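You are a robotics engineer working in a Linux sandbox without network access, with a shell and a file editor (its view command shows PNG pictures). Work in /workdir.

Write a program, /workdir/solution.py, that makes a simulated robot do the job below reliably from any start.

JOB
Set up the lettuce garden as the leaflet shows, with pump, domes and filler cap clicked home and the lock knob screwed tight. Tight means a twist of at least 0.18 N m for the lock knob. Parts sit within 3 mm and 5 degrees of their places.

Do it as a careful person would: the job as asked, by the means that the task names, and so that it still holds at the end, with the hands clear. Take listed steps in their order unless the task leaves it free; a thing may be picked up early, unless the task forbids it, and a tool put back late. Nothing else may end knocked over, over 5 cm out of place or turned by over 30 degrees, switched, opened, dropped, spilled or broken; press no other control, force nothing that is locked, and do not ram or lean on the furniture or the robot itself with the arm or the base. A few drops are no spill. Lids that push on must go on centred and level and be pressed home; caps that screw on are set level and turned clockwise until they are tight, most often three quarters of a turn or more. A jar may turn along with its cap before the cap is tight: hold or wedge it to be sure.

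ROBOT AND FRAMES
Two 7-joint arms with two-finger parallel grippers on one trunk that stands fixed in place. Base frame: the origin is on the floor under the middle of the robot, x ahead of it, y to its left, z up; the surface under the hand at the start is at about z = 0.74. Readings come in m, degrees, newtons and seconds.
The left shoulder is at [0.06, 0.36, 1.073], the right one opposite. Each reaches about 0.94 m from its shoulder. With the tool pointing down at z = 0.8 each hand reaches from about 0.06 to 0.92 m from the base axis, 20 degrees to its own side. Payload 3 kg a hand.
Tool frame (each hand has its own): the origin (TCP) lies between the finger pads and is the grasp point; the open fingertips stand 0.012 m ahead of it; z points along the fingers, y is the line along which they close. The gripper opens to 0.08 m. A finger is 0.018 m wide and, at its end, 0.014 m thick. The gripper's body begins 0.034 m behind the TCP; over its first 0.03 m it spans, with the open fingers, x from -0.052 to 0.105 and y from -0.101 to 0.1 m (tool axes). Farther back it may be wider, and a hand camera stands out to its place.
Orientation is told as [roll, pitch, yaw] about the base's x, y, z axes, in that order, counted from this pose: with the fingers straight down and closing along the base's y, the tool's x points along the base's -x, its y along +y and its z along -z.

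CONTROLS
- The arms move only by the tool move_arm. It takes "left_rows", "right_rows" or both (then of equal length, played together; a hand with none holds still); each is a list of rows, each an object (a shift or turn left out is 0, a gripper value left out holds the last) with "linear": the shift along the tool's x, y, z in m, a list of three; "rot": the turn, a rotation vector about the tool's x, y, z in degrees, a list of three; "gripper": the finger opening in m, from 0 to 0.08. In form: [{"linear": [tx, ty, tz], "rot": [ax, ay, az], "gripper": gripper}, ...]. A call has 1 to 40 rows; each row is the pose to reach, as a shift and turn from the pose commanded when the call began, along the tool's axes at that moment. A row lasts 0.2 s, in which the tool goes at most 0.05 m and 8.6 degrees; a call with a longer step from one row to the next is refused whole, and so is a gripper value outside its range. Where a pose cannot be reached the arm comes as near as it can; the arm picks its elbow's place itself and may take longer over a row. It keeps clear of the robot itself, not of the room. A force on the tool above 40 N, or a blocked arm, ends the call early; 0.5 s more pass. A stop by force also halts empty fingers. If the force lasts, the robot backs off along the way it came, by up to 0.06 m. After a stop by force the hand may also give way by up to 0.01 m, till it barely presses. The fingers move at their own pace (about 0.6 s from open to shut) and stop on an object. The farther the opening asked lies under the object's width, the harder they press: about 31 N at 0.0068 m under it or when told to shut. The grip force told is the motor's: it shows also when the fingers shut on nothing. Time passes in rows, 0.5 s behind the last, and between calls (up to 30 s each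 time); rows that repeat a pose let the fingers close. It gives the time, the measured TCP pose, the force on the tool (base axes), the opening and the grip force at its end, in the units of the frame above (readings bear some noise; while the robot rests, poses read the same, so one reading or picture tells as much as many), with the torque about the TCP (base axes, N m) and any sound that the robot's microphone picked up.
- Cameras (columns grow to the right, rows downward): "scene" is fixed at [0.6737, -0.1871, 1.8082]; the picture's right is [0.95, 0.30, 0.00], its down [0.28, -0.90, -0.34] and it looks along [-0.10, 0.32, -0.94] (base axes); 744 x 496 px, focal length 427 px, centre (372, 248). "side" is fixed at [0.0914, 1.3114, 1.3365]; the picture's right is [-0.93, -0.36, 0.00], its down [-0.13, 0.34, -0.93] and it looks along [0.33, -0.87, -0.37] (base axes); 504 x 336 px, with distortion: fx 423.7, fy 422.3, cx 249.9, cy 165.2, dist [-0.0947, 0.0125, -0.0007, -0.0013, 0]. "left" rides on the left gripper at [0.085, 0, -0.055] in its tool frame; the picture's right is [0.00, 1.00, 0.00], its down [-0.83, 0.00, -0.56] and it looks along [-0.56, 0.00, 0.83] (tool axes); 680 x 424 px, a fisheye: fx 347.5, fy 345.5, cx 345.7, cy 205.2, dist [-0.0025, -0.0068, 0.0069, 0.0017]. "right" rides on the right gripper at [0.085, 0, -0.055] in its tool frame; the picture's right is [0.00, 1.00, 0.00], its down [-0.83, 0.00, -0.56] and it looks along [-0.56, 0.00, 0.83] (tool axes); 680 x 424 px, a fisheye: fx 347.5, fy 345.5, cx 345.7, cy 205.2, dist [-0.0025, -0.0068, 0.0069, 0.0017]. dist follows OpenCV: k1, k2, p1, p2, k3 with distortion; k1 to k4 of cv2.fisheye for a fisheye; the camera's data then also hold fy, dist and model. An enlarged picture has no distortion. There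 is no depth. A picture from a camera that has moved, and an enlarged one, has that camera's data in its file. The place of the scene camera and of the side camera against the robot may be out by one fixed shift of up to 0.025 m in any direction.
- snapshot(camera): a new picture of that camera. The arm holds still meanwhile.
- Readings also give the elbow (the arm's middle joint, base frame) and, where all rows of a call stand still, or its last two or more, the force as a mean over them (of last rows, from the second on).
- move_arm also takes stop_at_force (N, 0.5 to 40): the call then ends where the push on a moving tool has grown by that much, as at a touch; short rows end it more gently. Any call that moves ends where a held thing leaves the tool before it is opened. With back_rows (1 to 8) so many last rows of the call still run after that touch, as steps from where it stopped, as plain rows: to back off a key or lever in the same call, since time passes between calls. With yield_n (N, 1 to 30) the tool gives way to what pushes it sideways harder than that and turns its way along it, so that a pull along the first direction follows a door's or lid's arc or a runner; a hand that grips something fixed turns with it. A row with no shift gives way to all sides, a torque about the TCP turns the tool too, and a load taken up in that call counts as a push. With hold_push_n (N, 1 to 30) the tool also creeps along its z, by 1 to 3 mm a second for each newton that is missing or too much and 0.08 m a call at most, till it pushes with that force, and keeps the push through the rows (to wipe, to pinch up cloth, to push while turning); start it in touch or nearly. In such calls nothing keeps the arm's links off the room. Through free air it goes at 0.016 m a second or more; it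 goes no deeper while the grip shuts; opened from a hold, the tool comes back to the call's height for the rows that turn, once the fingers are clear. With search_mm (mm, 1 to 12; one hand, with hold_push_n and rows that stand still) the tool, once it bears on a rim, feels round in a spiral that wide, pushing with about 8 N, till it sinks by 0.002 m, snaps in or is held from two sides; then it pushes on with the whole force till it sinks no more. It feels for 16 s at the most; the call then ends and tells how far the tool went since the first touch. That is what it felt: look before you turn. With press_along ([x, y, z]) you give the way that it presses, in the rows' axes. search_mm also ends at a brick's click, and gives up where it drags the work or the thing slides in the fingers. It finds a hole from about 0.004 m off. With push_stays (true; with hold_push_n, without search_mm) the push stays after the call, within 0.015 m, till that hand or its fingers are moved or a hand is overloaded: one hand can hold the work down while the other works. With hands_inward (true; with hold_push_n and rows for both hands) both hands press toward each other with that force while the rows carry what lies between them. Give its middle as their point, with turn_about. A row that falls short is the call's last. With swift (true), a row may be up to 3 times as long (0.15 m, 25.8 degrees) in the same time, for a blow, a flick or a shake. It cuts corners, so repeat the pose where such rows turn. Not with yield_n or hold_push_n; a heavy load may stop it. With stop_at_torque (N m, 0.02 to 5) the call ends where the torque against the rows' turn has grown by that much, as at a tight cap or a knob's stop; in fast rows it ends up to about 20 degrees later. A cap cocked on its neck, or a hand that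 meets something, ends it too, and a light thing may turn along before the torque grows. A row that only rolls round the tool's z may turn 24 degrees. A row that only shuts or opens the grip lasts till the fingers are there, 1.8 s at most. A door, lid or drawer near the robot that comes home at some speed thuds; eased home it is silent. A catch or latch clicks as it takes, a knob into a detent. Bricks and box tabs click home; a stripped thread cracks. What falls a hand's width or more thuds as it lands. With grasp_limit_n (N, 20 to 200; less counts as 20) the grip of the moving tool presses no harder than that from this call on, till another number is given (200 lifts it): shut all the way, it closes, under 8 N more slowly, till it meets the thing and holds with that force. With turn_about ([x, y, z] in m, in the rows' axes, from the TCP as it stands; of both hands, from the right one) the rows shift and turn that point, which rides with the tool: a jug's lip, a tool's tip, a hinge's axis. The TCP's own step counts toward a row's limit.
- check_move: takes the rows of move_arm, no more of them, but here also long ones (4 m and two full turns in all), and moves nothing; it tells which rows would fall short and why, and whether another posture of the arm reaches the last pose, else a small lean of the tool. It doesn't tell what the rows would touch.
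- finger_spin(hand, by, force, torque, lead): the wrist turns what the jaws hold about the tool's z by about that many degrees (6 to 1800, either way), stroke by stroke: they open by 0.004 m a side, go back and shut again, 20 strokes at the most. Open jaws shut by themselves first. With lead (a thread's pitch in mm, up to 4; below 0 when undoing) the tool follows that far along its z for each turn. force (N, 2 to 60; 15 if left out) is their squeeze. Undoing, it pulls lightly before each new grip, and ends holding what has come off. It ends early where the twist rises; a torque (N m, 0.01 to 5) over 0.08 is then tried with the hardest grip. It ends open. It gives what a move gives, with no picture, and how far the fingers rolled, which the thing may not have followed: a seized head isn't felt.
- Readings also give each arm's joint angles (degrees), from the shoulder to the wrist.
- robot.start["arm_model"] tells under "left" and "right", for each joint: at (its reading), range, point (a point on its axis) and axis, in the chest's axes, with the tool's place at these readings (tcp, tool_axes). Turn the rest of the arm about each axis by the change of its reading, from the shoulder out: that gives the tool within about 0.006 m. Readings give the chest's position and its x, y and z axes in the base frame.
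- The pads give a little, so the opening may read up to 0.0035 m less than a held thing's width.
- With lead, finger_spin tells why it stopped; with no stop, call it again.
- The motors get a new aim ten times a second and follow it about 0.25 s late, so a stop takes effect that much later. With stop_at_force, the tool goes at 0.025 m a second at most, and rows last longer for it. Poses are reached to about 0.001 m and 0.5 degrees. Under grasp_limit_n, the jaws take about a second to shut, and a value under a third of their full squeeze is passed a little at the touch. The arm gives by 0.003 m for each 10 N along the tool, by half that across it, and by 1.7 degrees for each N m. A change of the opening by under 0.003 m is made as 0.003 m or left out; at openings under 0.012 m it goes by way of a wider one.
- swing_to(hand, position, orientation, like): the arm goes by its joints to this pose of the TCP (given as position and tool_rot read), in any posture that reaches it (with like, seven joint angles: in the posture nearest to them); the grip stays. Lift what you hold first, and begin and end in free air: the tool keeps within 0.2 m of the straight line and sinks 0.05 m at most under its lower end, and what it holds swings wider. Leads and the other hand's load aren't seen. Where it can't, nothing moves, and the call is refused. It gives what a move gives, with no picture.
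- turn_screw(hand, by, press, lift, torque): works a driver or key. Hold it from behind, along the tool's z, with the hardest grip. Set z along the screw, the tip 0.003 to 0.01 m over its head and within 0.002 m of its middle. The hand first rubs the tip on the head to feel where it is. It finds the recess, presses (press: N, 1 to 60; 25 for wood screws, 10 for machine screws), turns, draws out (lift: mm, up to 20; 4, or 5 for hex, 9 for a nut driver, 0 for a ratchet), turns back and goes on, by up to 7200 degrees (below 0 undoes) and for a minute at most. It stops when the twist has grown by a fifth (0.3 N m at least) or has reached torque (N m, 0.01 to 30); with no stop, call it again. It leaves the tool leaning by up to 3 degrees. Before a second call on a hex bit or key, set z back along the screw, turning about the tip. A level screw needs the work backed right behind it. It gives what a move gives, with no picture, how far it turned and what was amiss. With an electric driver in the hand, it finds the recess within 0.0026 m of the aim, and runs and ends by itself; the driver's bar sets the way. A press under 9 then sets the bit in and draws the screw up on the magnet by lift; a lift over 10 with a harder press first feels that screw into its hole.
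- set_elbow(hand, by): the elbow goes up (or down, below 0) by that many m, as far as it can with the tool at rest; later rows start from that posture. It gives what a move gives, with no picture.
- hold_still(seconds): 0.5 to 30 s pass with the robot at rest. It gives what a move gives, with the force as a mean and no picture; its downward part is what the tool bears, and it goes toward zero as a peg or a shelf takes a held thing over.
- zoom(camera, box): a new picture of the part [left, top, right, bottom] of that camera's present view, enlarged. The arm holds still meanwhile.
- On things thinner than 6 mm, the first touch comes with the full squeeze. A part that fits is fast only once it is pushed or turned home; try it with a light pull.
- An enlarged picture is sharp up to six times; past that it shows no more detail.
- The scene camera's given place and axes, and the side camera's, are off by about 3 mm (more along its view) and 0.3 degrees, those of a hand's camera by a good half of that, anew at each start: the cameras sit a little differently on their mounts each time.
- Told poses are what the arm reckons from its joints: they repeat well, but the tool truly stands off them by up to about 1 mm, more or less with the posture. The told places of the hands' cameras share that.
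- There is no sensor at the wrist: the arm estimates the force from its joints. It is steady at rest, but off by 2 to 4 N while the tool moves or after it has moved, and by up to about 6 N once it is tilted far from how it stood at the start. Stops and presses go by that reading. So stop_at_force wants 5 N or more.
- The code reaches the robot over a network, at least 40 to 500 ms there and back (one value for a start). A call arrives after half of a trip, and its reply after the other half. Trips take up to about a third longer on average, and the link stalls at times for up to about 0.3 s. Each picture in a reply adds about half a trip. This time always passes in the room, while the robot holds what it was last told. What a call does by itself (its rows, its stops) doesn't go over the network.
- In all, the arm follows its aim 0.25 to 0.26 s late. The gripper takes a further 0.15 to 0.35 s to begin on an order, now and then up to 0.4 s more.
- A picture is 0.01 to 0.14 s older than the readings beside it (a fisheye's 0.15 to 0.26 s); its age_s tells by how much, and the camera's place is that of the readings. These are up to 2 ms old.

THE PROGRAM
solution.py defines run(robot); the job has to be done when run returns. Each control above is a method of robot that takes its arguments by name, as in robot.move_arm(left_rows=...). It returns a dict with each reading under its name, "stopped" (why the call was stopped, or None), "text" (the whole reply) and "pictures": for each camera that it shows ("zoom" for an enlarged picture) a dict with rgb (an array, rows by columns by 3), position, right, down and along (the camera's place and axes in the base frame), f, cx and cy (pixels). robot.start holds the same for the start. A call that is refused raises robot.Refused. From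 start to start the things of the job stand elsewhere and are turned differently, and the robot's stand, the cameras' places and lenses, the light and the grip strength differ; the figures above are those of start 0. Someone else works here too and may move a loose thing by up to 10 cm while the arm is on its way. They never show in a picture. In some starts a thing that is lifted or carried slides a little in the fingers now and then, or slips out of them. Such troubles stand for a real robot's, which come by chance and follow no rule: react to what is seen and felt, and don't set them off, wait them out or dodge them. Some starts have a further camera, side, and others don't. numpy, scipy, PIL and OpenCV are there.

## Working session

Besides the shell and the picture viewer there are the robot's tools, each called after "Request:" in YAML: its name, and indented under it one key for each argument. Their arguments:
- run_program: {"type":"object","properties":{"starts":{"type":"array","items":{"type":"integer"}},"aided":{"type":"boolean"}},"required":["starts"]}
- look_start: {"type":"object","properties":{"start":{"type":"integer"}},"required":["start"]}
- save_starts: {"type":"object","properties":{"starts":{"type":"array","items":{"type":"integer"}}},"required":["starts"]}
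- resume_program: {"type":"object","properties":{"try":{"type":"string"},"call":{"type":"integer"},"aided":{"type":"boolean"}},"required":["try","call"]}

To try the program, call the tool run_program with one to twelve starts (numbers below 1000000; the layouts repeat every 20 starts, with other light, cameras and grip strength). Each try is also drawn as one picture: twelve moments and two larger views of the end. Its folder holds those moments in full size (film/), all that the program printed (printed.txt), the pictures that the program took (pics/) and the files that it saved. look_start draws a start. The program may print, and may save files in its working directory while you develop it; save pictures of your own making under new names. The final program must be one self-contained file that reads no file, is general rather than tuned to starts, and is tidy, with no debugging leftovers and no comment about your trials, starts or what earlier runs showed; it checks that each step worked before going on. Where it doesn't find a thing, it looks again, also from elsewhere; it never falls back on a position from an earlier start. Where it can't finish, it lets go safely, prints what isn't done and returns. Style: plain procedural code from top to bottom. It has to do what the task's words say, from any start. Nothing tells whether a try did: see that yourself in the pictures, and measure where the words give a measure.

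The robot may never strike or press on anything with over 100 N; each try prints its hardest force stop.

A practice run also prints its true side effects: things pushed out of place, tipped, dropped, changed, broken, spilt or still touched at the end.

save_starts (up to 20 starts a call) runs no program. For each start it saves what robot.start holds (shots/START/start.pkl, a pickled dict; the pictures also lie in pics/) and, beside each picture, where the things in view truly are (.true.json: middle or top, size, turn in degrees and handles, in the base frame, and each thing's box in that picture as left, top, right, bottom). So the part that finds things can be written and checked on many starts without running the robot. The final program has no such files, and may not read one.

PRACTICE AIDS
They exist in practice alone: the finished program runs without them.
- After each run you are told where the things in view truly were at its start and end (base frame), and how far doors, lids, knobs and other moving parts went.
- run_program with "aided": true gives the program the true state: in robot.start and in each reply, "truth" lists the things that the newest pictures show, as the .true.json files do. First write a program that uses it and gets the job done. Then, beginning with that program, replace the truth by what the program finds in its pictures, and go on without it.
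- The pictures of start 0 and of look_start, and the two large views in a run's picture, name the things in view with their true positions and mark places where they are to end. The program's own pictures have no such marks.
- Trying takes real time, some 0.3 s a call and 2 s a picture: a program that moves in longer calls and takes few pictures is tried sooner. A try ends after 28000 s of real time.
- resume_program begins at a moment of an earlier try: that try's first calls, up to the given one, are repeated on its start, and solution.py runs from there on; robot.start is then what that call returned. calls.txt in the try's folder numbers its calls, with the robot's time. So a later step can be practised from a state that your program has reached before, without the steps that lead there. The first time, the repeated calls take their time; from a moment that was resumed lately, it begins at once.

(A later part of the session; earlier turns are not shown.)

```bash
cd /workdir; cat src/a_geom.py src/b_parts.py
```

```text
"""Sets up the lettuce garden, step by step as the leaflet shows.

Every part is found by fitting a wire model of it to the pictures of the hand cameras. It is then
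gripped, measured again in the fingers, brought over its place, felt into it and checked.
Poses are 4 x 4 matrices in metres; the parts' own shapes are in millimetres.
"""
from types import SimpleNamespace as NS

import cv2
import numpy as np
from numpy.linalg import inv, norm
from scipy.ndimage import median_filter
from scipy.spatial.transform import Rotation

MM = 0.001
UP = np.array([0.0, 0.0, 1.0])
TABLE = 0.740
TRAY = TABLE + 4 * MM
TOOL_DOWN = np.diag([-1.0, 1.0, -1.0])
HANDS = ("left", "right")

state = NS(robot=None, reading=None, mount={}, things=[], held={})


class Trouble(Exception):
    """A step went wrong in a way that calls for a fresh look."""


# ---------------------------------------------------------------- poses

def frame(position=(0, 0, 0), turn=np.eye(3)):
    pose = np.eye(4)
    pose[:3, :3], pose[:3, 3] = turn, position
    return pose


def spin(vector):
    return Rotation.from_rotvec(vector, degrees=True).as_matrix()


def euler(roll, pitch, yaw):
    return Rotation.from_euler("xyz", [roll, pitch, yaw], degrees=True).as_matrix()


def upright(position, yaw=0.0):
    return frame(position, spin([0, 0, yaw]))


def offset(x=0.0, y=0.0, z=0.0, yaw=0.0):
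    return upright(np.array([x, y, z]) * MM, yaw)


def raised(pose, height):
    return frame(pose[:3, 3] + UP * height, pose[:3, :3])


def nudged(pose, change):
    """The pose shifted by change[:3] mm and turned about its origin by change[3:] degrees."""
    return frame(pose[:3, 3] + np.asarray(change[:3]) * MM, spin(change[3:]) @ pose[:3, :3])


def carry(pose, points):
    return np.asarray(points) @ pose[:3, :3].T + pose[:3, 3]


def unit(vectors):
    return vectors / np.maximum(norm(vectors, axis=-1, keepdims=True), 1e-12)


def heading(vector):
    return np.degrees(np.arctan2(vector[1], vector[0]))


def wrapped(angle):
    return (angle + 180) % 360 - 180


def angle_between(a, b):
    return np.degrees(np.arccos(np.clip(unit(a) @ unit(b), -1, 1)))


def apart(a, b):
    """The level distance between two poses."""
    return norm(a[:2, 3] - b[:2, 3])


# ---------------------------------------------------------------- shapes

def box(low, high, fillet=0.0, trim=1.0, cut=False, drawn=True):
    return NS(form="box", low=np.array(low, float), high=np.array(high, float), fillet=fillet, trim=trim,
              cut=cut, drawn=drawn)


def block(half_x, half_y, bottom, top, x=0.0, y=0.0, **options):
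    return box([x - half_x, y - half_y, bottom], [x + half_x, y + half_y, top], **options)


def lathe(profile, rings, x=0.0, y=0.0, cut=False):
    """A round body from (radius, height) pairs; rings are the pairs that show as an edge."""
    return NS(form="lathe", profile=np.array(profile, float), rings=rings, at=np.array([x, y, 0.0]), cut=cut,
              drawn=True)


def bore(radius, bottom, top, x=0.0, y=0.0, rings=(1, 2)):
    return lathe([(radius, bottom - 2), (radius, bottom), (radius, top), (radius, top + 2)], rings, x, y, cut=True)


def line(start, end, printed=False):
    return NS(form="line", start=np.array(start, float), end=np.array(end, float), printed=printed)


def rectangle(half_x, half_y, z, x=0.0, y=0.0, trim=1.0):
    return ([line([x - half_x + trim, y + s * half_y, z], [x + half_x - trim, y + s * half_y, z]) for s in (-1, 1)]
            + [line([x + s * half_x, y - half_y + trim, z], [x + s * half_x, y + half_y - trim, z]) for s in (-1, 1)])


BASKET_HOLES = [(-62, -27), (-62, 27), (62, -27), (62, 27)]
CAP_HOLE, GAUGE_HOLE, SOCKET = (0, -36), (0, 36), (0, 74.1)
SLATS = [first + side * 8.125 * k for first, side in ((30.3, 1), (-33.3, -1)) for k in range(7)]
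DOME_TOP = [(18.15 * np.cos(a), 23.8 + 11.9 * np.sin(a)) for a in np.radians(np.arange(0, 90, 14.8))]

SHAPES = {
    "base": [block(105, 60, 0, 84.7, drawn=False), block(102, 57, 4, 95, cut=True, drawn=False),
             *rectangle(105, 60, 84.7, trim=7), *rectangle(102.1, 57.1, 84.7, trim=7), *rectangle(105, 60, 0, trim=7),
             line([-94, 52.1, 79], [94, 52.1, 79]), line([-94, -52.1, 79], [94, -52.1, 79]),
             block(14.1, 14.1, 0, 85, *SOCKET), block(9.3, 9.3, 25, 95, *SOCKET, cut=True, drawn=False),
             *rectangle(11.3, 11.3, 85, *SOCKET),
             block(21.6, 16.6, 4.2, 13.7), block(18.6, 13.6, 4, 20, cut=True, drawn=False), *rectangle(18.6, 13.6, 4.4)],
    "deck": [block(101.5, 56.5, -6, 0, trim=6), *[bore(15.4, -6, 0, *hole) for hole in BASKET_HOLES],
             bore(6.12, -6, 0, *GAUGE_HOLE), bore(10.8, -6, 0, *CAP_HOLE), block(22, 6, -3, 20, fillet=2.5)],
    "pump": [block(18, 13, 0, 38, fillet=2.9), lathe([(4, 38), (4, 48)], [1])],
    "cap": [lathe([(8.6, 0), (10.3, 2), (10.3, 7), (14.5, 7.01), (14.5, 10), (8, 10.01), (8, 24)], [4, 6])],
    "gauge": [lathe([(5.8, 0), (5.8, 55), (9.5, 55.01), (9.5, 58.3), (7, 58.31), (7, 80.3), (5, 83.3)], [3])],
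    "basket": [lathe([(11.9, 0), (15, 40), (19, 40.01), (19, 52), (15, 52.01), (15, 55)], [3, 5]),
               bore(12.1, 20, 55, rings=[2])],
    "plug": [lathe([(7.3, 0), (8.6, 3), (11.4, 60)], [2])],
    "dome": [lathe([(18.15, 0), *DOME_TOP], [1])],
    "post": [block(9, 9, 2, 200), block(6, 6, 200, 218.5), lathe([(3, 218.5), (3, 230.5)], [1])],
    "hood": [block(100, 45, 0, 11.5, 0, -74.2, fillet=4.5, trim=4), block(11, 37.5, 4, 26.8, 0, -71.3, fillet=4),
             block(16.2, 16.2, 0, 19), block(6.1, 6.1, -2, 25, cut=True, drawn=False), *rectangle(6.1, 6.1, 19),
             block(16, 9, 2, 10, 0, -25, drawn=False),
             *[line([x, -98, 11.5], [x, -50, 11.5], printed=True) for slat in SLATS for x in (slat - 1.8, slat + 1.8)],
             *[line([x - 1, y, 11.5], [x + 1, y, 11.5], printed=True) for x in SLATS for y in (-99.2, -49.2)]],
    "knob": [lathe([(7.3, 0), (7.3, 12), (14.8, 12.01), (14.8, 26)], [3])],
}


def depth_in(shape, points):
    """How deep points lie inside a shape; below zero outside it."""
    depth = np.full(points.shape[:-1], -1000.0)
    for piece in shape:
        if piece.form == "box":
            over = np.abs(points - (piece.low + piece.high) / 2) - (piece.high - piece.low) / 2 + piece.fillet
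            inside = piece.fillet - norm(np.maximum(over, 0), axis=-1) - np.minimum(over.max(-1), 0)
        elif piece.form == "lathe":
            radii, heights = piece.profile.T
            z = points[..., 2]
            inside = np.interp(z, heights, radii) - norm(points[..., :2] - piece.at[:2], axis=-1)
            inside = np.minimum(inside, np.minimum(z - heights[0], heights[-1] - z))
        else:
            continue
        depth = np.minimum(depth, -inside) if piece.cut else np.maximum(depth, inside)
    return depth


def stretch(start, end, step, trim=0.0):
    length = norm(end - start)
    count = max(1, int((length - 2 * trim) / step))
    shares = (trim + (length - 2 * trim) * (np.arange(count) + 0.5) / count) / length
    return start + shares[:, None] * (end - start), np.tile((end - start) / length, (count, 1))


def box_outline(piece, eye, step):
    corners = (piece.low + piece.fillet, piece.high - piece.fillet)
    for axis in range(3):
        across = [(axis + 1) % 3, (axis + 2) % 3]
        for sides in ((0, 0), (0, 1), (1, 0), (1, 1)):
            start, end = corners[0].copy(), corners[1].copy()
            start[across] = end[across] = [corners[side][k] for side, k in zip(sides, across)]
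            if norm(end - start) < 2 * piece.trim + 2:
                continue
            points, ways = stretch(start, end, step, piece.trim)
            if not piece.fillet:
                yield points, ways
                continue
            for sign in (1, -1):
                outward = sign * unit(np.cross(ways, eye - points))
                grazed = (outward[:, across] * (np.array(sides) - 0.5) >= 0).all(1)
                yield (points + outward * piece.fillet)[grazed], ways[grazed]


def lathe_outline(piece, eye, step):
    eye = eye - piece.at
    spans = np.diff(np.vstack([piece.profile[0] * [0, 1], piece.profile, piece.profile[-1] * [0, 1]]), axis=0)
    for index, (radius, z) in enumerate(piece.profile):
        angles = np.linspace(0, 2 * np.pi, max(12, int(6.28 * radius / step)), endpoint=False)
        cos, sin = np.cos(angles), np.sin(angles)
        below, above = ((eye[0] * cos + eye[1] * sin - radius) * rise > (eye[2] - z) * run
                        for run, rise in spans[index:index + 2])
        shown = ((below != above) & (not piece.cut)) | (index in piece.rings)
        yield (piece.at + np.c_[radius * cos, radius * sin, z + 0 * cos])[shown], np.c_[-sin, cos, 0 * cos][shown]
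    for start, end in zip(piece.profile[:-1], piece.profile[1:]):
        if piece.cut or end[1] - start[1] < 0.1:
            continue
        points, ways = stretch(start, end, step)
        cos = (points[:, 0] - (points[:, 1] - eye[2]) * ways[:, 0] / ways[:, 1]) / max(norm(eye[:2]), 1e-6)
        points, ways, cos = points[abs(cos) < 1], ways[abs(cos) < 1], cos[abs(cos) < 1]
        for sign in (1, -1):
            angles = np.arctan2(eye[1], eye[0]) + sign * np.arccos(cos)
            outward = np.c_[np.cos(angles), np.sin(angles)]
            yield piece.at + np.c_[points[:, :1] * outward, points[:, 1]], np.c_[ways[:, :1] * outward, ways[:, 1]]


def outline(shape, eye, step):
    """Points on the edges and silhouettes of a shape as seen from eye, with their directions."""
    runs = []
    for piece in shape:
        if piece.form == "line":
            runs.append(stretch(piece.start, piece.end, step))
        elif piece.drawn:
            runs += (box_outline if piece.form == "box" else lathe_outline)(piece, eye, step)
    return np.vstack([points for points, _ in runs]), np.vstack([ways for _, ways in runs])


def fingers(width):
    half = width / MM / 2
    return [piece for side in (-1, 1) for piece in (block(9.5, 7, -7, 12, 0, side * (half + 7)),
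                                                    block(11, 9, -34, -7, 0, side * (half + 17)))]


HAND_BODY = [block(24, 102, -150, -34), box([0, -20, -100], [106, 20, -36]), box([-52, -18, -100], [0, 18, -38]),
             block(46, 46, -280, -100)]
```

```bash
cd /workdir; cat src/c_fit.py src/d_arm.py
```

```text
# ---------------------------------------------------------------- seeing

SIGHT_STEPS = np.r_[1:8:1.0, 8:50:3.0, 50:150:5.0]


def project(view, points, camera=None):
    seen = carry(inv(view.camera if camera is None else camera), points)
    return seen[..., :2] / seen[..., 2:] * view.f + view.centre


def in_picture(view, pixels, margin=6):
    return ((pixels > margin) & (pixels < np.array(view.rgb.shape[1::-1]) - 1 - margin)).all(-1)


def pixels_per_mm(view, point):
    return view.f * MM / norm(point - view.camera[:3, 3])


def shrunk(view, scale):
    """The picture at a smaller scale, in tones that make edges in shadow as strong as lit ones."""
    small = cv2.resize(view.rgb.astype(np.float32), None, fx=scale, fy=scale, interpolation=cv2.INTER_AREA)
    return 100 * np.log(small + 25)


def sample(image, pixels):
    return cv2.remap(image, pixels.astype(np.float32), None, cv2.INTER_LINEAR, borderMode=cv2.BORDER_REPLICATE)


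def unhidden(view, points, hiding):
    """Which of the points no (shape, pose, margin) in hiding covers in this view."""
    clear = np.ones(len(points), bool)
    toward = unit(view.camera[:3, 3] - points)
    for shape, pose, margin in hiding:
        ahead = np.maximum(((pose[:3, 3] - points) * toward).sum(1, keepdims=True) - 0.1, 0)
        sight = (points + toward * ahead)[clear, None] + toward[clear, None] * SIGHT_STEPS[:, None] * MM
        clear[clear] = depth_in(shape, carry(inv(pose), sight) / MM).max(1) < margin
    return clear


def visible_outline(view, shape, pose, step, others=()):
    """The outline that neither the fingers nor other (shape, pose) pairs hide, in the shape's axes and in metres."""
    points, ways = outline(shape, carry(inv(pose), view.camera[:3, 3]) / MM, step)
    placed = carry(pose, points * MM)
    shown = abs((unit(view.camera[:3, 3] - placed) * (ways @ pose[:3, :3].T)).sum(1)) < 0.97
    shown[shown] = unhidden(view, placed[shown], [(shape, pose, 0.12), (fingers(view.opening), view.tool, -0.6),
                                                  *[(other, place, -0.6) for other, place in others]])
    return points[shown] * MM, ways[shown]


def edge_maps(view, scale):
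    """For eight directions, how clearly an edge runs that way at each pixel."""
    tones = cv2.GaussianBlur(shrunk(view, scale), (0, 0), 0.7)
    across, down = (cv2.Sobel(tones, -1, 1 - k, k) / 8 for k in (0, 1))
    angles = np.arange(8) * np.pi / 8
    slopes = np.array([norm(down * np.cos(a) - across * np.sin(a), axis=2) for a in angles], np.float32)
    slopes = np.maximum(slopes - np.roll(slopes, 4, axis=0), 0)
    return np.array([cv2.GaussianBlur(s / (s + 4), (0, 0), 0.8) for s in slopes])


def cached(view, maker, key):
    store = vars(view).setdefault("store", {})
    if key not in store:
        store[key] = maker(view, key)
    return store[key]


def support(view, points, ways, pose, shifts, spacing):
    """How well edges bear out an outline at each of many shifts of its pose, from 0 to 1."""
    if len(points) < 8:
        return np.zeros(len(shifts))
    scale = min(1, 2 * MM / spacing / pixels_per_mm(view, pose[:3, 3]))
    maps = cached(view, edge_maps, 2 ** (np.round(2 * np.log2(scale)) / 2))
    placed = carry(pose, points)
    tangents = project(view, placed + ways @ pose[:3, :3].T * 1e-4) - project(view, placed)
    directions = np.round(np.arctan2(tangents[:, 1], tangents[:, 0]) / (np.pi / 8)).astype(int) % 8
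    pixels = project(view, placed + shifts[:, None])
    inside = in_picture(view, pixels, 2)
    cells = ((pixels * inside[..., None] + 0.5) * maps.shape[2] / view.rgb.shape[1]).astype(int)
    found = maps[directions, cells[..., 1], cells[..., 0]] * inside
    return found.sum(1) / np.maximum(inside.sum(1), 0.7 * len(points))


def nearest_edges(view, points, ways, reach):
    """Looks across an outline for edges, reach pixels each way: their places, normals and strengths."""
    if not hasattr(view, "tones"):
        view.tones = cv2.GaussianBlur(shrunk(view, 1), (0, 0), 0.9)
    pixels = project(view, points)
    tangents = unit(project(view, points + ways * 1e-4) - pixels)
    normals = tangents[:, ::-1] * [-1, 1]
    steps = np.arange(-reach - 2, reach + 3)
    profiles = np.mean([sample(view.tones, (pixels + tangents * k)[:, None] + normals[:, None] * steps[:, None])
                        for k in (-4, -2, 0, 2, 4)], axis=0)
    slopes = norm(profiles[:, 2:] - profiles[:, :-2], axis=2) / 2
    before, slope, after, steps = slopes[:, :-2], slopes[:, 1:-1], slopes[:, 2:], steps[2:-2]
    merit = (slope >= before) * (slope > after) * slope / (slope + 5) * np.exp(-(steps / reach) ** 2)
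    best = (np.arange(len(points)), merit.argmax(1))
    bend = np.minimum(before[best] - 2 * slope[best] + after[best], -1e-6)
    shifts = steps[best[1]] + np.clip((before[best] - after[best]) / bend / 2, -0.5, 0.5)
    edges = pixels + normals * shifts[:, None]
    ends = sample(view.tones, edges[:, None] + tangents[:, None] * np.array([[-1.5], [1.5]]))
    strength = np.maximum(slope[best] - norm(ends[:, 0] - ends[:, 1], axis=1) / 2, 0) * (merit[best] > 0)
    return edges, normals, strength ** 2 / (strength ** 2 + 2)


def fit(views, shape, pose, leeway, others=(), reaches=(3, 2, 1.2, 0.7, 0.5), mount_leeway=(1e-4,) * 6):
    """Fits a shape's pose, and if asked the camera's mount, to the edges in the views.

    leeway tells how far the pose may be off, in mm and degrees. The result's quality is the share
    of the visible outline that lies on an edge.
    """
    mounts = [inv(view.tool) @ view.camera for view in views]
    prior = np.diag(np.r_[leeway, mount_leeway] ** -2.0)
    change, quality = np.zeros(12), 0.0
    for reach in reaches:
        placed, misses, slopes, weights, bands = nudged(pose, change[:6]), [], [], [], []
        for view, mount in zip(views, mounts):
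            view.camera = view.tool @ nudged(mount, change[6:])
            scale = pixels_per_mm(view, placed[:3, 3])
            points, ways = visible_outline(view, shape, placed, max(0.8, 5 / scale), others)
            inside = in_picture(view, project(view, carry(placed, points)))
            if inside.sum() < 8:
                continue
            points, ways, band = points[inside], ways[inside], max(3, round(reach * scale))
            edges, normals, strengths = nearest_edges(view, carry(placed, points), ways @ placed[:3, :3].T, band)
            tried = np.array([((project(view, carry(nudged(pose, x[:6]), points), view.tool @ nudged(mount, x[6:]))
                                - edges) * normals).sum(1) for x in change + np.vstack([np.zeros(12), np.eye(12) / 100])])
            misses.append(tried[0])
            slopes.append((tried[1:] - tried[0]).T * 100)
            weights.append(strengths)
            bands.append(np.full(len(points), max(0.8, band / 3.5)))
        if not misses:
            break
        misses, slopes, weights, bands = map(np.concatenate, (misses, slopes, weights, bands))
        step = np.zeros(12)
        for _ in range(8):
            trust = weights / (1 + ((misses + slopes @ step) / bands) ** 2) ** 2
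            step = -np.linalg.solve(slopes.T @ (slopes * trust[:, None]) + prior,
                                    slopes.T @ (trust * misses) + prior @ change)
        change += step
        quality = np.mean(weights * (abs(misses + slopes @ step) < 1.5 * bands))
    return NS(pose=nudged(pose, change[:6]), mount=nudged(mounts[0], change[6:]), quality=quality)


# ---------------------------------------------------------------- arms

CAMERA = frame([0.085, 0, -0.055], spin([0, -34.2, 0]) @ spin([0, 0, 90]))
WRIST_MIDDLE = {"left": -45.0, "right": 45.0}
WRIST_PLAY = 148.0
ARM_SPAN = 0.703


def command(name, **arguments):
    state.reading = getattr(state.robot, name)(**arguments)
    return state.reading


def tool(hand):
    return frame(state.reading[hand + "_position"], euler(*state.reading[hand + "_tool_rot"]) @ TOOL_DOWN)


def opening(hand):
    return state.reading[hand + "_grip_width"]


def pointing_down(position, yaw, pitch=0.0):
    return frame(position, euler(0, pitch, yaw) @ TOOL_DOWN)


def shoulder(hand):
    start = state.robot.start
    return np.array(start["chest position"]) + start["arm_model"][hand]["point"][0]


def bearing(hand, position):
    return heading(position - shoulder(hand))


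def wrist_angles(hand, pose):
    """Roll, pitch and yaw of a tool pose, with the yaw unwound into the wrist's range."""
    angles = Rotation.from_matrix(pose[:3, :3] @ TOOL_DOWN).as_euler("xyz", degrees=True)
    middle = bearing(hand, pose[:3, 3]) + WRIST_MIDDLE[hand]
    angles[2] = middle + wrapped(angles[2] - middle)
    return angles


def overreach(hand, pose):
    """How far the wrist would lie beyond the arm's comfortable span."""
    wrist = pose[:3, 3] - 0.207 * pose[:3, 2] - shoulder(hand)
    axial = wrist @ pose[:3, 2]
    return np.hypot(axial, norm(wrist - axial * pose[:3, 2]) - 0.088) - ARM_SPAN


def reachable(hand, pose):
    twist = wrist_angles(hand, pose)[2] - bearing(hand, pose[:3, 3]) - WRIST_MIDDLE[hand]
    return overreach(hand, pose) <= 0 and abs(twist) <= WRIST_PLAY


def within_reach(hand, pose):
    """The pose, drawn toward the shoulder as far as is needed to reach it."""
    inward = unit((shoulder(hand) - pose[:3, 3]) * [1, 1, 0])
    while overreach(hand, pose) > 0:
        pose = frame(pose[:3, 3] + inward * 0.004, pose[:3, :3])
    return pose


def row(start, pose):
    step = inv(start) @ pose
    return {"linear": step[:3, 3].tolist(), "rot": Rotation.from_matrix(step[:3, :3]).as_rotvec(degrees=True).tolist()}


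def move(hand, goal, pace=0.04, gripper=None, **options):
    """A straight move, eased at both ends, that turns the wrist the way it can go."""
    for _ in range(4):
        start = tool(hand)
        here, there = wrist_angles(hand, start), wrist_angles(hand, goal)
        shift, turn = goal[:3, 3] - start[:3, 3], there - here
        steps = max(norm(shift) / pace, norm(turn) / 7.5, 1)
        share = min(1, 22 / steps)
        count = int(np.ceil(steps * share))
        weights = np.r_[0.4, np.ones(count), 0.4] if count > 1 else np.ones(1)
        rows = [row(start, frame(start[:3, 3] + shift * t, euler(*(here + turn * t)) @ TOOL_DOWN))
                for t in share * np.cumsum(weights) / weights.sum()]
        if gripper is not None:
            rows[0]["gripper"] = gripper
        reply = command("move_arm", **{hand + "_rows": rows}, **options)
        if reply["stopped"] or share == 1:
            break
    return reply


def set_fingers(hand, width, **options):
    return command("move_arm", **{hand + "_rows": [{"gripper": width}]}, **options)


def look(hand, point, radius):
    """An enlarged picture from the hand's camera, showing this far round a point."""
    lens = state.robot.start["pictures"][hand]
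    height, width = lens["rgb"].shape[:2]
    seen = carry(inv(tool(hand) @ CAMERA), point)
    centre = [lens["cx"], lens["cy"]] + unit(seen[:2]) * np.arctan2(norm(seen[:2]), seen[2]) * lens["f"]
    half = np.clip(np.arctan(radius / norm(seen)) * lens["f"], 45, height / 2)
    centre = np.clip(centre, half, [width - half, height - half])
    box = [int(edge) for edge in np.r_[centre - half, centre + half]]
    picture = state.robot.zoom(camera=hand, box=box)["pictures"]["zoom"]
    axes = Rotation.from_matrix(np.array([picture["right"], picture["down"], picture["along"]]).T).as_matrix()
    pose = frame(tool(hand)[:3, 3], axes @ CAMERA[:3, :3].T)
    return NS(hand=hand, tool=pose, camera=pose @ state.mount.get(hand, CAMERA), opening=opening(hand),
              aim=np.array(point), radius=radius, rgb=picture["rgb"], f=picture["f"],
              centre=np.array([picture["cx"], picture["cy"]]))


def settle():
    command("hold_still", seconds=0.6)


def viewpoint(hand, point, distance, yaw, pitch=0.0):
    """The tool pose from which the camera sees a point clear of the fingers."""
    turn = euler(0, pitch, yaw) @ TOOL_DOWN
    sight = turn @ np.array([-0.4, 0, 0.917])
    return within_reach(hand, frame(point - sight * distance - turn @ CAMERA[:3, 3], turn))
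```

```bash
cd /workdir; cat src/e_find.py; cat dev/dv.py dev/hook.py dev/m_survey.py dev/t_stock.py dev/mont.py
```

```text
# ---------------------------------------------------------------- finding

def ring(radius, z):
    return [(radius * np.cos(a), radius * np.sin(a), z) for a in np.arange(8) * np.pi / 4]


def looks(colours, radius, top, period=0, middle=(0, 0), foot=0):
    """How a standing part looks: where which colours show, its radius and height, the turn after which its
    outline repeats (0 if it is round), its middle, and how much of its foot a holder may hide."""
    return NS(colours=colours, radius=radius, top=top, period=period, middle=np.array([*middle, 0]) * MM, foot=foot)


LOOKS = {
    "base": looks({"pale": ring(40, 85)}, 120, 85, period=180),
    "deck": looks({"green": ring(20, 0)}, 115, 20, period=180),
    "hood": looks({"green": ring(6, 27)}, 110, 27, period=180, middle=(0, -74.2)),
    "post": looks({"any": [(0, 0, 100)]}, 20, 231, period=90, foot=32),
    "cap": looks({"orange": ring(4, 24) + ring(11, 10)}, 15, 24),
    "gauge": looks({"blue": ring(3, 82)}, 10, 84, foot=28),
    "knob": looks({"green": ring(9, 26)}, 15, 26),
    "pump": looks({"dark": ring(9, 36)}, 22, 48, period=180),
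    "basket": looks({"dark": ring(15, 52)}, 19, 55, foot=12),
    "plug": looks({"brown": ring(9, 55), "green": ring(3, 70)}, 12, 70, foot=12),
    "dome": looks({"clear": ring(9, 28)}, 18, 36),
}
COUNTS = {"basket": 4, "plug": 4, "dome": 4}
LARGE = ("base", "deck", "hood")


def ramp(values, none, full):
    return np.clip((values - none) / (full - none), 0, 1).astype(np.float32)


def colour_map(view, colour):
    """How well each pixel matches a colour, from 0 to 1, whatever the light."""
    tones = np.log(cv2.GaussianBlur(view.rgb.astype(np.float32), (0, 0), 1.5) + 10)
    red, green, blue = np.moveaxis(tones, 2, 0)

    def around(channel):
        small = cv2.resize(channel, None, fx=0.125, fy=0.125, interpolation=cv2.INTER_AREA)
        span = 2 * int(min(4.5 * pixels_per_mm(view, view.camera[:3, 3] * [1, 1, 0] + UP * TRAY), 20)) + 1
        return cv2.resize(median_filter(small, span), channel.shape[::-1])

    return {
        "green": lambda: ramp(green - np.maximum(red, blue), 0.08, 0.2),
        "orange": lambda: ramp(red - green, 0.2, 0.35) * ramp(red - blue, 0.6, 0.85),
        "blue": lambda: ramp(blue - red, 0.2, 0.4) * ramp(green - red, 0.05, 0.2),
        "brown": lambda: ramp(red - blue, 0.05, 0.25) * ramp(np.percentile(red, 75) - red, 0.1, 0.4),
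        "dark": lambda: ramp(np.percentile(blue, 85) - tones.max(2), 0.15, 0.5),
        "pale": lambda: ramp(red - blue, 0.45, 0.3) * ramp((red + blue) / 2 - green, 0.08, 0.04)
                        * ramp(green - np.maximum(red, blue), 0.15, 0.08) * ramp(green, 4.0, 4.4),
        "clear": lambda: ramp(green - red - around(green - red), 0.02, 0.08) * ramp(green - np.maximum(red, blue), 0.2, 0.1),
        "any": lambda: np.ones_like(red),
    }[colour]()


def colour_share(view, kind, middles):
    """How well the part's colours show if it stands with its middle at these points, from 0 to 1."""
    shares = []
    for colour, marks in LOOKS[kind].colours.items():
        pixels = project(view, middles[:, None] + np.array(marks) * MM)
        inside = in_picture(view, pixels)
        columns, rows = (pixels * inside[..., None]).round().astype(int).T
        shares.append((cached(view, colour_map, colour)[rows, columns] * inside.T).mean(0))
    return np.minimum(shares[0], 3 * shares[-1])


def sketch(shape, spacing):
    """The shape without the printed lines that a search this coarse cannot tell apart."""
    return [piece for piece in shape if spacing < 1.6 * MM or not getattr(piece, "printed", False)]


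def home_in(view, shape, pose, spacing, axes, pivot, turn, others=()):
    """Searches ever more finely round a pose: along the first two axes, and turned about the third."""
    grid = np.array([a * axes[0] + b * axes[1] for a in range(-3, 4) for b in range(-3, 4)])
    while spacing > 0.5 * MM:
        step = max(1.5 * spacing / MM, 7 / pixels_per_mm(view, pivot))
        points, ways = visible_outline(view, sketch(shape, spacing), pose, step, others)
        turned = [frame(pivot, spin(axes[2] * turn * k)) @ frame(-pivot) @ pose for k in (range(-2, 3) if turn else [0])]
        scores = np.array([support(view, points, ways, each, grid * spacing, spacing) for each in turned])
        which, where = np.unravel_index((scores - 0.002 * norm(grid, axis=1)).argmax(), scores.shape)
        pose, pivot = frame(grid[where] * spacing) @ turned[which], pivot + grid[where] * spacing
        spacing, turn = spacing / 2, turn / 2
    return pose


def middle_of(kind, pose):
    return carry(pose, LOOKS[kind].middle)


def half_turned(kind, pose):
    return pose @ upright(2 * LOOKS[kind].middle, 180)


def sighting(view, kind, pose, spacing, others=(), rise=0.3):
    """Pins down a standing part near a pose, and rates how sure that is and how much of it shows."""
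    part, shape = LOOKS[kind], SHAPES[kind]
    holder = [([block(13, 13, 0, part.foot)], pose)] if part.foot else []
    turn = np.degrees(spacing / MM / part.radius) if part.period else 0
    pose = home_in(view, shape, pose, spacing, np.eye(3), middle_of(kind, pose), turn, [*others, *holder])
    found = fit([view], shape, pose, [2, 2, rise, 0.01, 0.01, 2 if part.period else 0.01], [*others, *holder],
                reaches=(1.5, 1, 0.7, 0.5))
    colour = colour_share(view, kind, middle_of(kind, found.pose)[None])[0]
    whole, _ = visible_outline(view, shape, pose, part.radius / 8, holder)
    shown = carry(pose, whole)
    shown = in_picture(view, project(view, shown)) & unhidden(view, shown, [(s, p, 0) for s, p in others])
    return NS(kind=kind, pose=found.pose, score=found.quality * min(1, 0.2 + colour), shown=shown.sum() / (len(shown) + 1))


def hunt(view, kind, centre, radius, count):
    """The likeliest places within a radius where the view shows a standing part of this kind."""
    part, floor = LOOKS[kind], TRAY + 6 * MM * (kind == "deck") - 4 * MM * (kind == "base")
    spacing = np.clip(part.radius / 6, 2, 7) * MM
    steps = np.arange(-radius, radius, spacing)
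    spots = np.stack(np.meshgrid(centre[0] + steps, centre[1] + steps, floor), axis=-1).reshape(-1, 3)
    shares = colour_share(view, kind, spots)
    spots, shares = spots[shares > 0.4], shares[shares > 0.4]
    scores, yaws = np.zeros(len(spots)), np.zeros(len(spots))
    tiles = np.floor(spots[:, :2] / 0.07) @ [1, 100] * (kind not in LARGE)
    for tile in np.unique(tiles):
        members = np.flatnonzero(tiles == tile)
        middle = spots[members].mean(0)
        for turns, yaw in enumerate(np.arange(0, max(part.period, 1), np.degrees(1.5 * spacing / MM / part.radius))):
            pose = upright(middle, yaw) @ frame(-part.middle)
            if turns == 0 or kind not in LARGE:
                seen_from = upright(view.camera[:3, 3] * [1, 1, 0] + UP * floor) if kind in LARGE else pose
                points, ways = visible_outline(view, sketch(SHAPES[kind], spacing), seen_from, 1.5 * spacing / MM)
            rated = support(view, points, ways, pose, spots[members] - middle, spacing) * (1 + shares[members])
            yaws[members[rated > scores[members]]] = yaw
            scores[members] = np.maximum(scores[members], rated)
    found, least = [], 0.7 * scores.max(initial=0)
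    while len(found) < count and scores.max(initial=0) > least:
        best = scores.argmax()
        found.append(sighting(view, kind, upright(spots[best], yaws[best]) @ frame(-part.middle), spacing))
        scores[norm(spots - spots[best], axis=1) < min(1.5 * part.radius, 40) * MM] = 0
    if kind in LARGE:
        found += [sighting(view, kind, half_turned(kind, each.pose), 2 * MM) for each in found if each.score > 0.35]
    return sorted(found, key=lambda each: -each.score)


def covers(thing, point, margin=0.0):
    """Whether a point lies within a thing's outline as seen from above."""
    inside = carry(inv(thing.pose), point)[:2] / MM - LOOKS[thing.kind].middle[:2] / MM
    half = {"base": (105, 60), "deck": (101, 56), "hood": (100, 45)}.get(thing.kind)
    return (abs(inside) < np.add(half, margin)).all() if half else norm(inside) < LOOKS[thing.kind].radius + margin


def neighbours(things, point, radius=0.1):
    return [(SHAPES[thing.kind], thing.pose) for thing in things if covers(thing, point, radius / MM)]


def stocktake(views, kind, count, known):
    """Up to count standing parts of a kind, clear of the known things, that the views agree on."""
    def taken(pose, things):
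        return any(covers(thing, middle_of(kind, pose), 5) for thing in things)

    leads = [lead for view in views for lead in hunt(view, kind, view.aim, 1.2 * view.radius, count + 2)]
    rated, tried = [], []
    for lead in sorted(leads, key=lambda each: -each.score * each.shown):
        seen = any(apart(lead.pose, pose) < 0.005 and lead.pose[:3, 0] @ pose[:3, 0] > 0.9 for pose in tried)
        if lead.score < 0.4 or seen or taken(lead.pose, known) or len(tried) >= count + 4:
            continue
        tried.append(lead.pose)
        middle = middle_of(kind, lead.pose) + UP * min(LOOKS[kind].top, 100) * MM
        checks = [sighting(view, kind, lead.pose, 1.5 * MM, neighbours(known, middle)) for view in views
                  if in_picture(view, project(view, middle), 15)] or [lead]
        weights = np.array([check.shown for check in checks]) ** 3
        best = max(checks, key=lambda check: check.score * check.shown)
        rated.append(NS(kind=kind, pose=best.pose, seat=None,
                        score=weights @ [check.score for check in checks] / (weights.sum() + 0.1)))
    found = []
    for thing in sorted(rated, key=lambda each: -each.score):
        if len(found) < count and thing.score > 0.42 and not taken(thing.pose, found):
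            found.append(thing)
    return found

"""dev helpers: loads the src modules"""
import glob, pickle, sys, os, time
for _f in sorted(glob.glob('/workdir/src/[a-z]_*.py')): exec(compile(open(_f).read(), _f, 'exec'))
np.set_printoptions(precision=2, suppress=True, linewidth=190)
def lv(f, mount=None):
    f = f.rsplit('.', 1)[0] if f[-4] == '.' else f
    v = NS(**pickle.load(open(f + '.pkl', 'rb'))); v.rgb = cv2.imread(f + '.jpg')[..., ::-1].copy()
    if mount is not None: v.camera = v.tool @ mount
    return v
def oldv(f, mount):
    d = pickle.load(open(f, 'rb')); pic = d['pic']; L = d['last']
    hand = min(('left', 'right'), key=lambda h: norm(np.array(L[h + '_position']) - pic['position']))
    Rc = Rotation.from_matrix(np.array([pic['right'], pic['down'], pic['along']]).T).as_matrix()
    t = frame(L[hand + '_position'], Rc @ CAMERA[:3, :3].T)
    return NS(hand=hand, tool=t, camera=t @ mount[hand], opening=L[hand + '_grip_width'], rgb=pic['rgb'], f=pic['f'], centre=np.array([pic['cx'], pic['cy']]), name=f)
def proj(v, P):
    q = carry(inv(v.camera), P); return q[..., :2] / q[..., 2:] * v.f + v.centre
def rectify(v, O, ex, ey, xr, yr, k=8, grid=5, gamma=0.7):
    xs = np.arange(xr[0], xr[1], 1 / k); ys = np.arange(yr[1], yr[0], -1 / k)
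    P = np.array(O) + (xs[None, :, None] * np.array(ex) + ys[:, None, None] * np.array(ey)) * MM
    uv = proj(v, P).astype(np.float32)
    im = cv2.remap(((v.rgb[..., ::-1] / 255.) ** gamma * 255).astype(np.uint8), uv[..., 0], uv[..., 1], cv2.INTER_CUBIC)
    ov = im.copy()
    for x in range(int(np.ceil(xr[0] / grid)) * grid, xr[1], grid):
        u = int((x - xr[0]) * k); cv2.line(ov, (u, 0), (u, 9999), (0, 255, 255) if x else (0, 0, 255), 1)
        if x % (2 * grid) == 0: cv2.putText(im, str(x), (u + 1, 12), 0, .4, (0, 0, 255), 1, cv2.LINE_AA)
    for y in range(int(np.ceil(yr[0] / grid)) * grid, yr[1], grid):
        u = int((yr[1] - y) * k); cv2.line(ov, (0, u), (9999, u), (0, 255, 255) if y else (0, 0, 255), 1)
        if y % (2 * grid) == 0: cv2.putText(im, str(y), (0, u - 1), 0, .4, (0, 0, 255), 1, cv2.LINE_AA)
    return cv2.addWeighted(im, .75, ov, .25, 0)
def sheet(ims, cols, f='/tmp/m.png', sc=1):
    ims = [cv2.resize(i, None, fx=sc, fy=sc, interpolation=cv2.INTER_AREA) for i in ims]
    h = max(i.shape[0] for i in ims); w = max(i.shape[1] for i in ims)
    M = np.zeros(((len(ims) + cols - 1) // cols * h, cols * w, 3), np.uint8)
    for k, i in enumerate(ims): M[k // cols * h:k // cols * h + i.shape[0], k % cols * w:k % cols * w + i.shape[1]] = i
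    cv2.imwrite(f, M)
def label(im, s):
    cv2.putText(im, s, (4, 22), 0, .7, (0, 0, 255), 2, cv2.LINE_AA); return im
def draw(v, items, im=None, col=(0, 0, 255), step=None):
    im = ((v.rgb[..., ::-1] / 255.) ** .75 * 255).astype(np.uint8).copy() if im is None else im
    for shape, T, others in items:
        P, D = visible_outline(v, shape, T, step or max(.5, 6 / pixels_per_mm(v, T[:3, 3])), others)
        for p in project(v, carry(T, P)):
            if abs(p).max() < 5000: cv2.circle(im, (int(p[0] * 16), int(p[1] * 16)), 14, col, -1, cv2.LINE_AA, 4)
    return im
def truth_pose(t):
    n = t['name'].split()[-1]; c = np.array(t['centre']); T = upright([c[0], c[1], t['foot_top_z'][0]], t['yaw'])
    return n, T @ {'base': offset(0, -14.1), 'deck': offset(0, 0, 6), 'hood': offset(0, 51.2)}.get(n, np.eye(4))
def truth_all(tr):
    out = [truth_pose(t) for t in tr]
    H = [p for n, p in out if n == 'hood'][0]
    out += [('cap', H @ offset(143, -129)), ('knob', H @ offset(143, -67.5)), ('dome', H @ offset(54, -187)), ('dome', H @ offset(120, -187))]
    ds = [p for n, p in out if n == 'dome']
    if min(apart(p, H @ offset(-12, -187)) for p in ds) > 0.01: out.append(('dome', H @ offset(-12, -187)))
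    res = []
    for n, p in out:
        if not any(n == m and apart(p, q) < 0.01 for m, q in res): res.append((n, p))
    return res
def shapefit(groups, make, q, iters=(2.5,1.5,1.0,.6,.5,.5), qs=3., verbose=True):
    """groups: list of [views, pose, leeway, others]; make(q)->shape. Alternating ICP style."""
    from scipy.spatial import cKDTree
    q = np.array(q, float); n = len(q); q0 = q.copy()
    for reach in iters:
        rows = []; R = []; W = []; B = []
        for gi, g in enumerate(groups):
            for v in g[0]:
                T = g[1]; sc = pixels_per_mm(v, T[:3, 3]); st = max(.6, 5 / sc); eye = carry(inv(T), v.camera[:3, 3]) / MM
                P, D = visible_outline(v, make(q), T, st, g[3] if len(g) > 3 else ())
                ok = in_picture(v, project(v, carry(T, P))); P, D = P[ok], D[ok]
                if len(P) < 5: continue
                band = max(3, round(reach * sc)); e, nn, w = nearest_edges(v, carry(T, P), D @ T[:3, :3].T, band)
                f = lambda P, T: ((project(v, carry(T, P)) - e) * nn).sum(1)
                r = f(P, T); J = np.zeros((len(P), n + 6 * len(groups)))
                for i in range(n):
                    dq = q.copy(); dq[i] += .02; P2, D2 = outline(make(dq), eye, st)
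                    d, j = cKDTree(np.c_[P2, np.abs(D2)]).query(np.c_[P / MM, np.abs(D)])
                    J[:, i] = np.clip((f(P2[j] * MM, T) - r) / .02, -3 * sc, 3 * sc) * (d < .15)
                for i in range(6): J[:, n + 6 * gi + i] = (f(P, nudged(T, np.eye(6)[i] * .01)) - r) * 100
                k = 1 / max(1, sc / 4)
                rows.append(J * k); R.append(r * k); W.append(w); B.append(np.full(len(r), max(.8, band / 3.5) * k))
        J, r, w, b = np.vstack(rows), *map(np.concatenate, (R, W, B))
        L = np.diag(np.r_[np.ones(n) * qs, *[g[2] for g in groups]] ** -2.); dx = np.zeros(J.shape[1])
        for _ in range(8):
            k = w / (1 + ((r + J @ dx) / b) ** 2) ** 2; dx = -np.linalg.solve(J.T @ (J * k[:, None]) + L, J.T @ (k * r))
        q += dx[:n]
        for gi, g in enumerate(groups): g[1] = nudged(g[1], dx[n + 6 * gi:n + 6 * gi + 6])
    if verbose: print('q', q, '\nsd', np.sqrt(np.diag(inv(J.T @ (J * k[:, None]) + L)))[:n], 'qual', np.mean(w * (abs(r + J @ dx) < 1.5 * b)).round(2))
    return q

import pickle as _pk, time as _tm
_look = look
_dev = NS(n=0, tag='', save=True)
def look(hand, point, radius):
    v = _look(hand, point, radius); _dev.n += 1; v.name = f'v{_dev.n:03d}_{_dev.tag}'
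    if _dev.save:
        cv2.imwrite(v.name + '.jpg', v.rgb[..., ::-1], [cv2.IMWRITE_JPEG_QUALITY, 97, cv2.IMWRITE_JPEG_SAMPLING_FACTOR, cv2.IMWRITE_JPEG_SAMPLING_FACTOR_444])
        _pk.dump({k: x for k, x in vars(v).items() if k != 'rgb'}, open(v.name + '.pkl', 'wb'))
    return v
def brief(hand, r=None):
    r = r or state.reading
    h = hand
    return f"t={r['time_s']} p={r[h+'_position']} rot={r[h+'_tool_rot']} F={r[h+'_wrist_force']} M={r[h+'_moment']} w={r[h+'_grip_width']} g={r[h+'_grip_force']} stop={r['stopped']} | "+" / ".join(l for l in r['text'].split('\n') if not l.startswith(('left_','right_','chest','time_s')))
np.set_printoptions(precision=4, suppress=True, linewidth=200)
def run(robot):
    state.robot, state.reading = robot, robot.start
    _pk.dump(robot.start.get('truth'), open('truth.pkl', 'wb'))
    PARK = {'left': [0.36, 0.56, 1.15], 'right': [0.36, -0.56, 1.15]}
    for h in HANDS:
        move(h, raised(tool(h), 1.15 - tool(h)[2, 3]))
    for h in HANDS:
        move(h, pointing_down(PARK[h], 0))
    for h, ys in (('left', (0.42, 0.14)), ('right', (-0.33, -0.08))):
        for x, y in ((0.48, ys[0]), (0.70, ys[0]), (0.70, ys[1]), (0.48, ys[1])):
            P = np.array([x, y, TABLE])
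            move(h, viewpoint(h, P, 0.52, 0, 14)); settle(); _dev.tag = 'survey'
            look(h, P, 0.21); print(brief(h))
        move(h, pointing_down(PARK[h], 0))
    if abs(robot.start['left_position'][0]-0.4146) < 0.002:
        Q = np.array([0.55, -0.02, 1.2])
        move('left', viewpoint('left', Q + [0, 0, 0.05], 0.33, -50, -62))
        for yaw in (-50, -5, 40, 85, 130):
            move('right', pointing_down(Q, yaw), gripper=0.04); settle(); _dev.tag = 'gripper'
            look('left', Q + [0, 0, 0.07], 0.15); _pk.dump(tool('right'), open(f'rt{_dev.n}.pkl', 'wb')); print(brief('right'))
exec(open('/workdir/dev/dv.py').read())
for run in sys.argv[1:]:
    tr=truth_all(pickle.load(open(run+'/truth.pkl','rb')))
    V=[lv(f) for f in sorted(glob.glob(run+'/*survey.pkl'))][:8]
    for v in V:
        if not hasattr(v,'aim'): v.aim=v.camera[:3,3]+[0.09,0,0]; v.radius=.21
    known=[]; out=[]; t0=time.time()
    for k in LOOKS:
        T=[p for n,p in tr if n==k]; t1=time.time()
        F=stocktake(V,k,COUNTS.get(k,1),known); known+=F; o=[]
        for s in F:
            d=[apart(s.pose,p) for p in T]; i=int(np.argmin(d)); per=360 if k in LARGE else max(LOOKS[k].period,1)
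            dy=abs((heading(s.pose[:,0])-heading(T[i][:,0])+per/2)%per-per/2)
            o.append('%.2f'%s.score+('' if d[i]<.007 and dy<6 else '!!(%.3f,%d,%s)'%(d[i],dy,s.pose[:2,3])))
        out.append(k+' '+' '.join(o)+('' if len(F)==len(T) else ' MISSING')+(' [%.0fs]'%(time.time()-t1) if time.time()-t1>6 else ''))
    print(run[5:],'%.0fs'%(time.time()-t0),'; '.join(out),flush=True)
import sys,cv2,numpy as np
out,cols=sys.argv[1],int(sys.argv[2]); flip=sys.argv[3]=='f'; sc=float(sys.argv[4])
ims=[]
for f in sys.argv[5:]:
    im=cv2.imread(f)
    if flip: im=im[::-1,::-1].copy()
    im=cv2.resize(im,None,fx=sc,fy=sc,interpolation=cv2.INTER_AREA if sc<1 else cv2.INTER_CUBIC)
    cv2.putText(im,f.split('/')[-1][:-4],(4,14),0,0.5,(0,0,255),1,cv2.LINE_AA)
    ims.append(im)
h=max(i.shape[0] for i in ims); w=max(i.shape[1] for i in ims)
rows=(len(ims)+cols-1)//cols
M=np.zeros((rows*h,cols*w,3),np.uint8)
for k,i in enumerate(ims): M[k//cols*h:k//cols*h+i.shape[0],k%cols*w:k%cols*w+i.shape[1]]=i
cv2.imwrite(out,M)
```

View /workdir/start0/pics/000_scene.png

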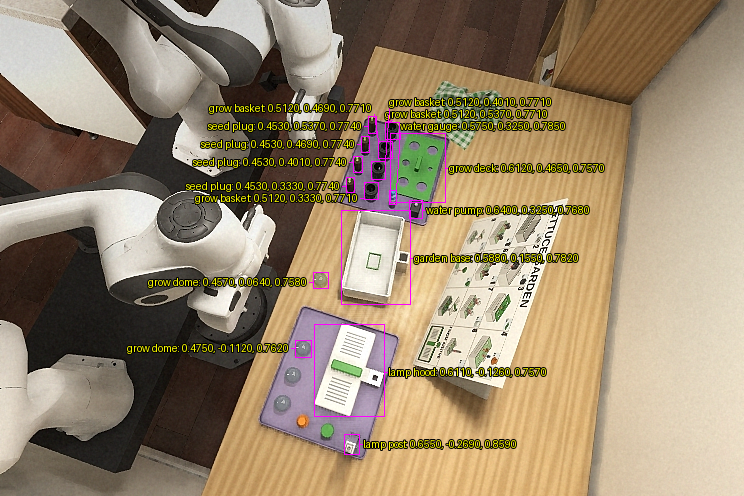

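```bash
cd /workdir; ls pics shots shots/0 shots/0/pics start0 start0/pics runs/011_start0 runs/010_start4| head -150; cat shots/0/pics/*scene.true.json | head -80
```

```text
pics:

runs/010_start4:
calls.txt
deck_left_0.pkl
deck_left_0.png
deck_left_1.pkl
deck_left_1.png
deck_left_2.pkl
deck_left_2.png
deck_left_3.pkl
deck_left_3.png
deck_left_4.pkl
deck_left_4.png
deck_right_0.pkl
deck_right_0.png
deck_right_1.pkl
deck_right_1.png
deck_right_2.pkl
deck_right_2.png
deck_right_3.pkl
deck_right_3.png
deck_right_4.pkl
deck_right_4.png
film
film.png
grip_cap.pkl
grip_cap.png
grip_hood.pkl
grip_hood.png
grip_knob.pkl
grip_knob.png
grip_post.pkl
grip_post.png
mounts.pkl
own_cap_0.pkl
own_cap_0.png
own_cap_1.pkl
own_cap_1.png
own_hood_0.pkl
own_hood_0.png
own_hood_1.pkl
own_hood_1.png
own_knob_0.pkl
own_knob_0.png
own_knob_1.pkl
own_knob_1.png
pics
printed.txt
show_cap_0.pkl
show_cap_0.png
show_cap_1.pkl
show_cap_1.png
show_hood_0.pkl
show_hood_0.png
show_hood_1.pkl
show_hood_1.png
show_knob_0.pkl
show_knob_0.png
show_knob_1.pkl
show_knob_1.png
solution.py
tray_basket_0.pkl
tray_basket_0.png
tray_basket_1.pkl
tray_basket_1.png
tray_basket_2.pkl
tray_basket_2.png
tray_cap_0.pkl
tray_cap_0.png
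tray_cap_1.pkl
tray_cap_1.png
tray_cap_2.pkl
tray_cap_2.png
tray_dome_0.pkl
tray_dome_0.png
tray_dome_1.pkl
tray_dome_1.png
tray_dome_2.pkl
tray_dome_2.png
tray_gauge_0.pkl
tray_gauge_0.png
tray_gauge_1.pkl
tray_gauge_1.png
tray_gauge_2.pkl
tray_gauge_2.png
tray_knob_0.pkl
tray_knob_0.png
tray_knob_1.pkl
tray_knob_1.png
tray_knob_2.pkl
tray_knob_2.png
tray_plug_0.pkl
tray_plug_0.png
tray_plug_1.pkl
tray_plug_1.png
tray_plug_2.pkl
tray_plug_2.png
tray_post_0.pkl
tray_post_0.png
tray_post_1.pkl
tray_post_1.png
tray_post_2.pkl
tray_post_2.png
tray_pump_0.pkl
tray_pump_0.png
tray_pump_1.pkl
tray_pump_1.png
tray_pump_2.pkl
tray_pump_2.png
truth.pkl

runs/011_start0:
calls.txt
film
film.png
pics
printed.txt
rt10.pkl
rt11.pkl
rt12.pkl
rt13.pkl
rt9.pkl
solution.py
truth.pkl
v001_survey.jpg
v001_survey.pkl
v002_survey.jpg
v002_survey.pkl
v003_survey.jpg
v003_survey.pkl
v004_survey.jpg
v004_survey.pkl
v005_survey.jpg
v005_survey.pkl
v006_survey.jpg
v006_survey.pkl
v007_survey.jpg
v007_survey.pkl
v008_survey.jpg
v008_survey.pkl
v009_gripper.jpg
v009_gripper.pkl
v010_gripper.jpg
v010_gripper.pkl
v011_gripper.jpg
v011_gripper.pkl
v012_gripper.jpg
v012_gripper.pkl
v013_gripper.jpg
{"time_s": 0.0, "things": [{"name": "garden base", "centre": [0.588, 0.155, 0.782], "size": [0.21, 0.148, 0.085], "yaw": -84.0, "tilt": 0, "foot_top_z": [0.74, 0.825], "box": [341, 210, 410, 304]}, {"name": "grow deck", "centre": [0.612, 0.465, 0.757], "size": [0.203, 0.113, 0.026], "yaw": -90.0, "tilt": 0, "foot_top_z": [0.744, 0.77], "box": [390, 133, 445, 202]}, {"name": "water gauge", "centre": [0.575, 0.325, 0.785], "size": [0.019, 0.019, 0.083], "yaw": -90.0, "tilt": 0, "foot_top_z": [0.744, 0.827], "box": [389, 190, 396, 204]}, {"name": "grow basket", "centre": [0.512, 0.537, 0.771], "size": [0.038, 0.036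, 0.055], "yaw": -90.0, "tilt": 0, "foot_top_z": [0.744, 0.799], "box": [385, 122, 399, 139]}, {"name": "seed plug", "centre": [0.453, 0.537, 0.774], "size": [0.022, 0.022, 0.06], "yaw": -90.0, "tilt": 0, "foot_top_z": [0.744, 0.804], "box": [368, 116, 376, 133]}, {"name": "grow basket", "centre": [0.512, 0.469, 0.771], "size": [0.038, 0.036, 0.055], "yaw": -90.0, "tilt": 0, "foot_top_z": [0.744, 0.799], "box": [378, 141, 392, 158]}, {"name": "seed plug", "centre": [0.453, 0.469, 0.774], "size": [0.022, 0.022, 0.06], "yaw": -90.0, "tilt": 0, "foot_top_z": [0.744, 0.804], "box": [361, 136, 369, 152]}, {"name": "grow basket", "centre": [0.512, 0.401, 0.771], "size": [0.038, 0.036, 0.055], "yaw": -90.0, "tilt": 0, "foot_top_z": [0.744, 0.799], "box": [371, 161, 385, 179]}, {"name": "seed plug", "centre": [0.453, 0.401, 0.774], "size": [0.022, 0.022, 0.06], "yaw": -90.0, "tilt": 0, "foot_top_z": [0.744, 0.804], "box": [353, 156, 362, 172]}, {"name": "grow basket", "centre": [0.512, 0.333, 0.771], "size": [0.038, 0.036, 0.055], "yaw": -90.0, "tilt": 0, "foot_top_z": [0.744, 0.799], "box": [364, 182, 378, 199]}, {"name": "seed plug", "centre": [0.453, 0.333, 0.774], "size": [0.022, 0.022, 0.06], "yaw": -90.0, "tilt": 0, "foot_top_z": [0.744, 0.804], "box": [346, 177, 354, 192]}, {"name": "lamp post", "centre": [0.655, -0.269, 0.859], "size": [0.018, 0.018, 0.231], "yaw": -91.0, "tilt": 0, "foot_top_z": [0.744, 0.975], "box": [344, 434, 359, 454]}, {"name": "lamp hood", "centre": [0.611, -0.126, 0.757], "size": [0.2, 0.135, 0.027], "yaw": -91.0, "tilt": 0, "foot_top_z": [0.744, 0.771], "box": [314, 324, 384, 416]}, {"name": "water pump", "centre": [0.64, 0.325, 0.768], "size": [0.036, 0.026, 0.048], "yaw": -90.0, "tilt": 0, "foot_top_z": [0.744, 0.792], "box": [409, 200, 422, 218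]}, {"name": "grow dome", "centre": [0.457, 0.064, 0.758], "size": [0.036, 0.035, 0.036], "yaw": -30.0, "tilt": 0, "foot_top_z": [0.74, 0.776], "box": [313, 272, 328, 288]}, {"name": "grow dome", "centre": [0.475, -0.112, 0.762], "size": [0.036, 0.035, 0.036], "yaw": -91.0, "tilt": 0, "foot_top_z": [0.744, 0.78], "box": [295, 340, 311, 357]}]}
```

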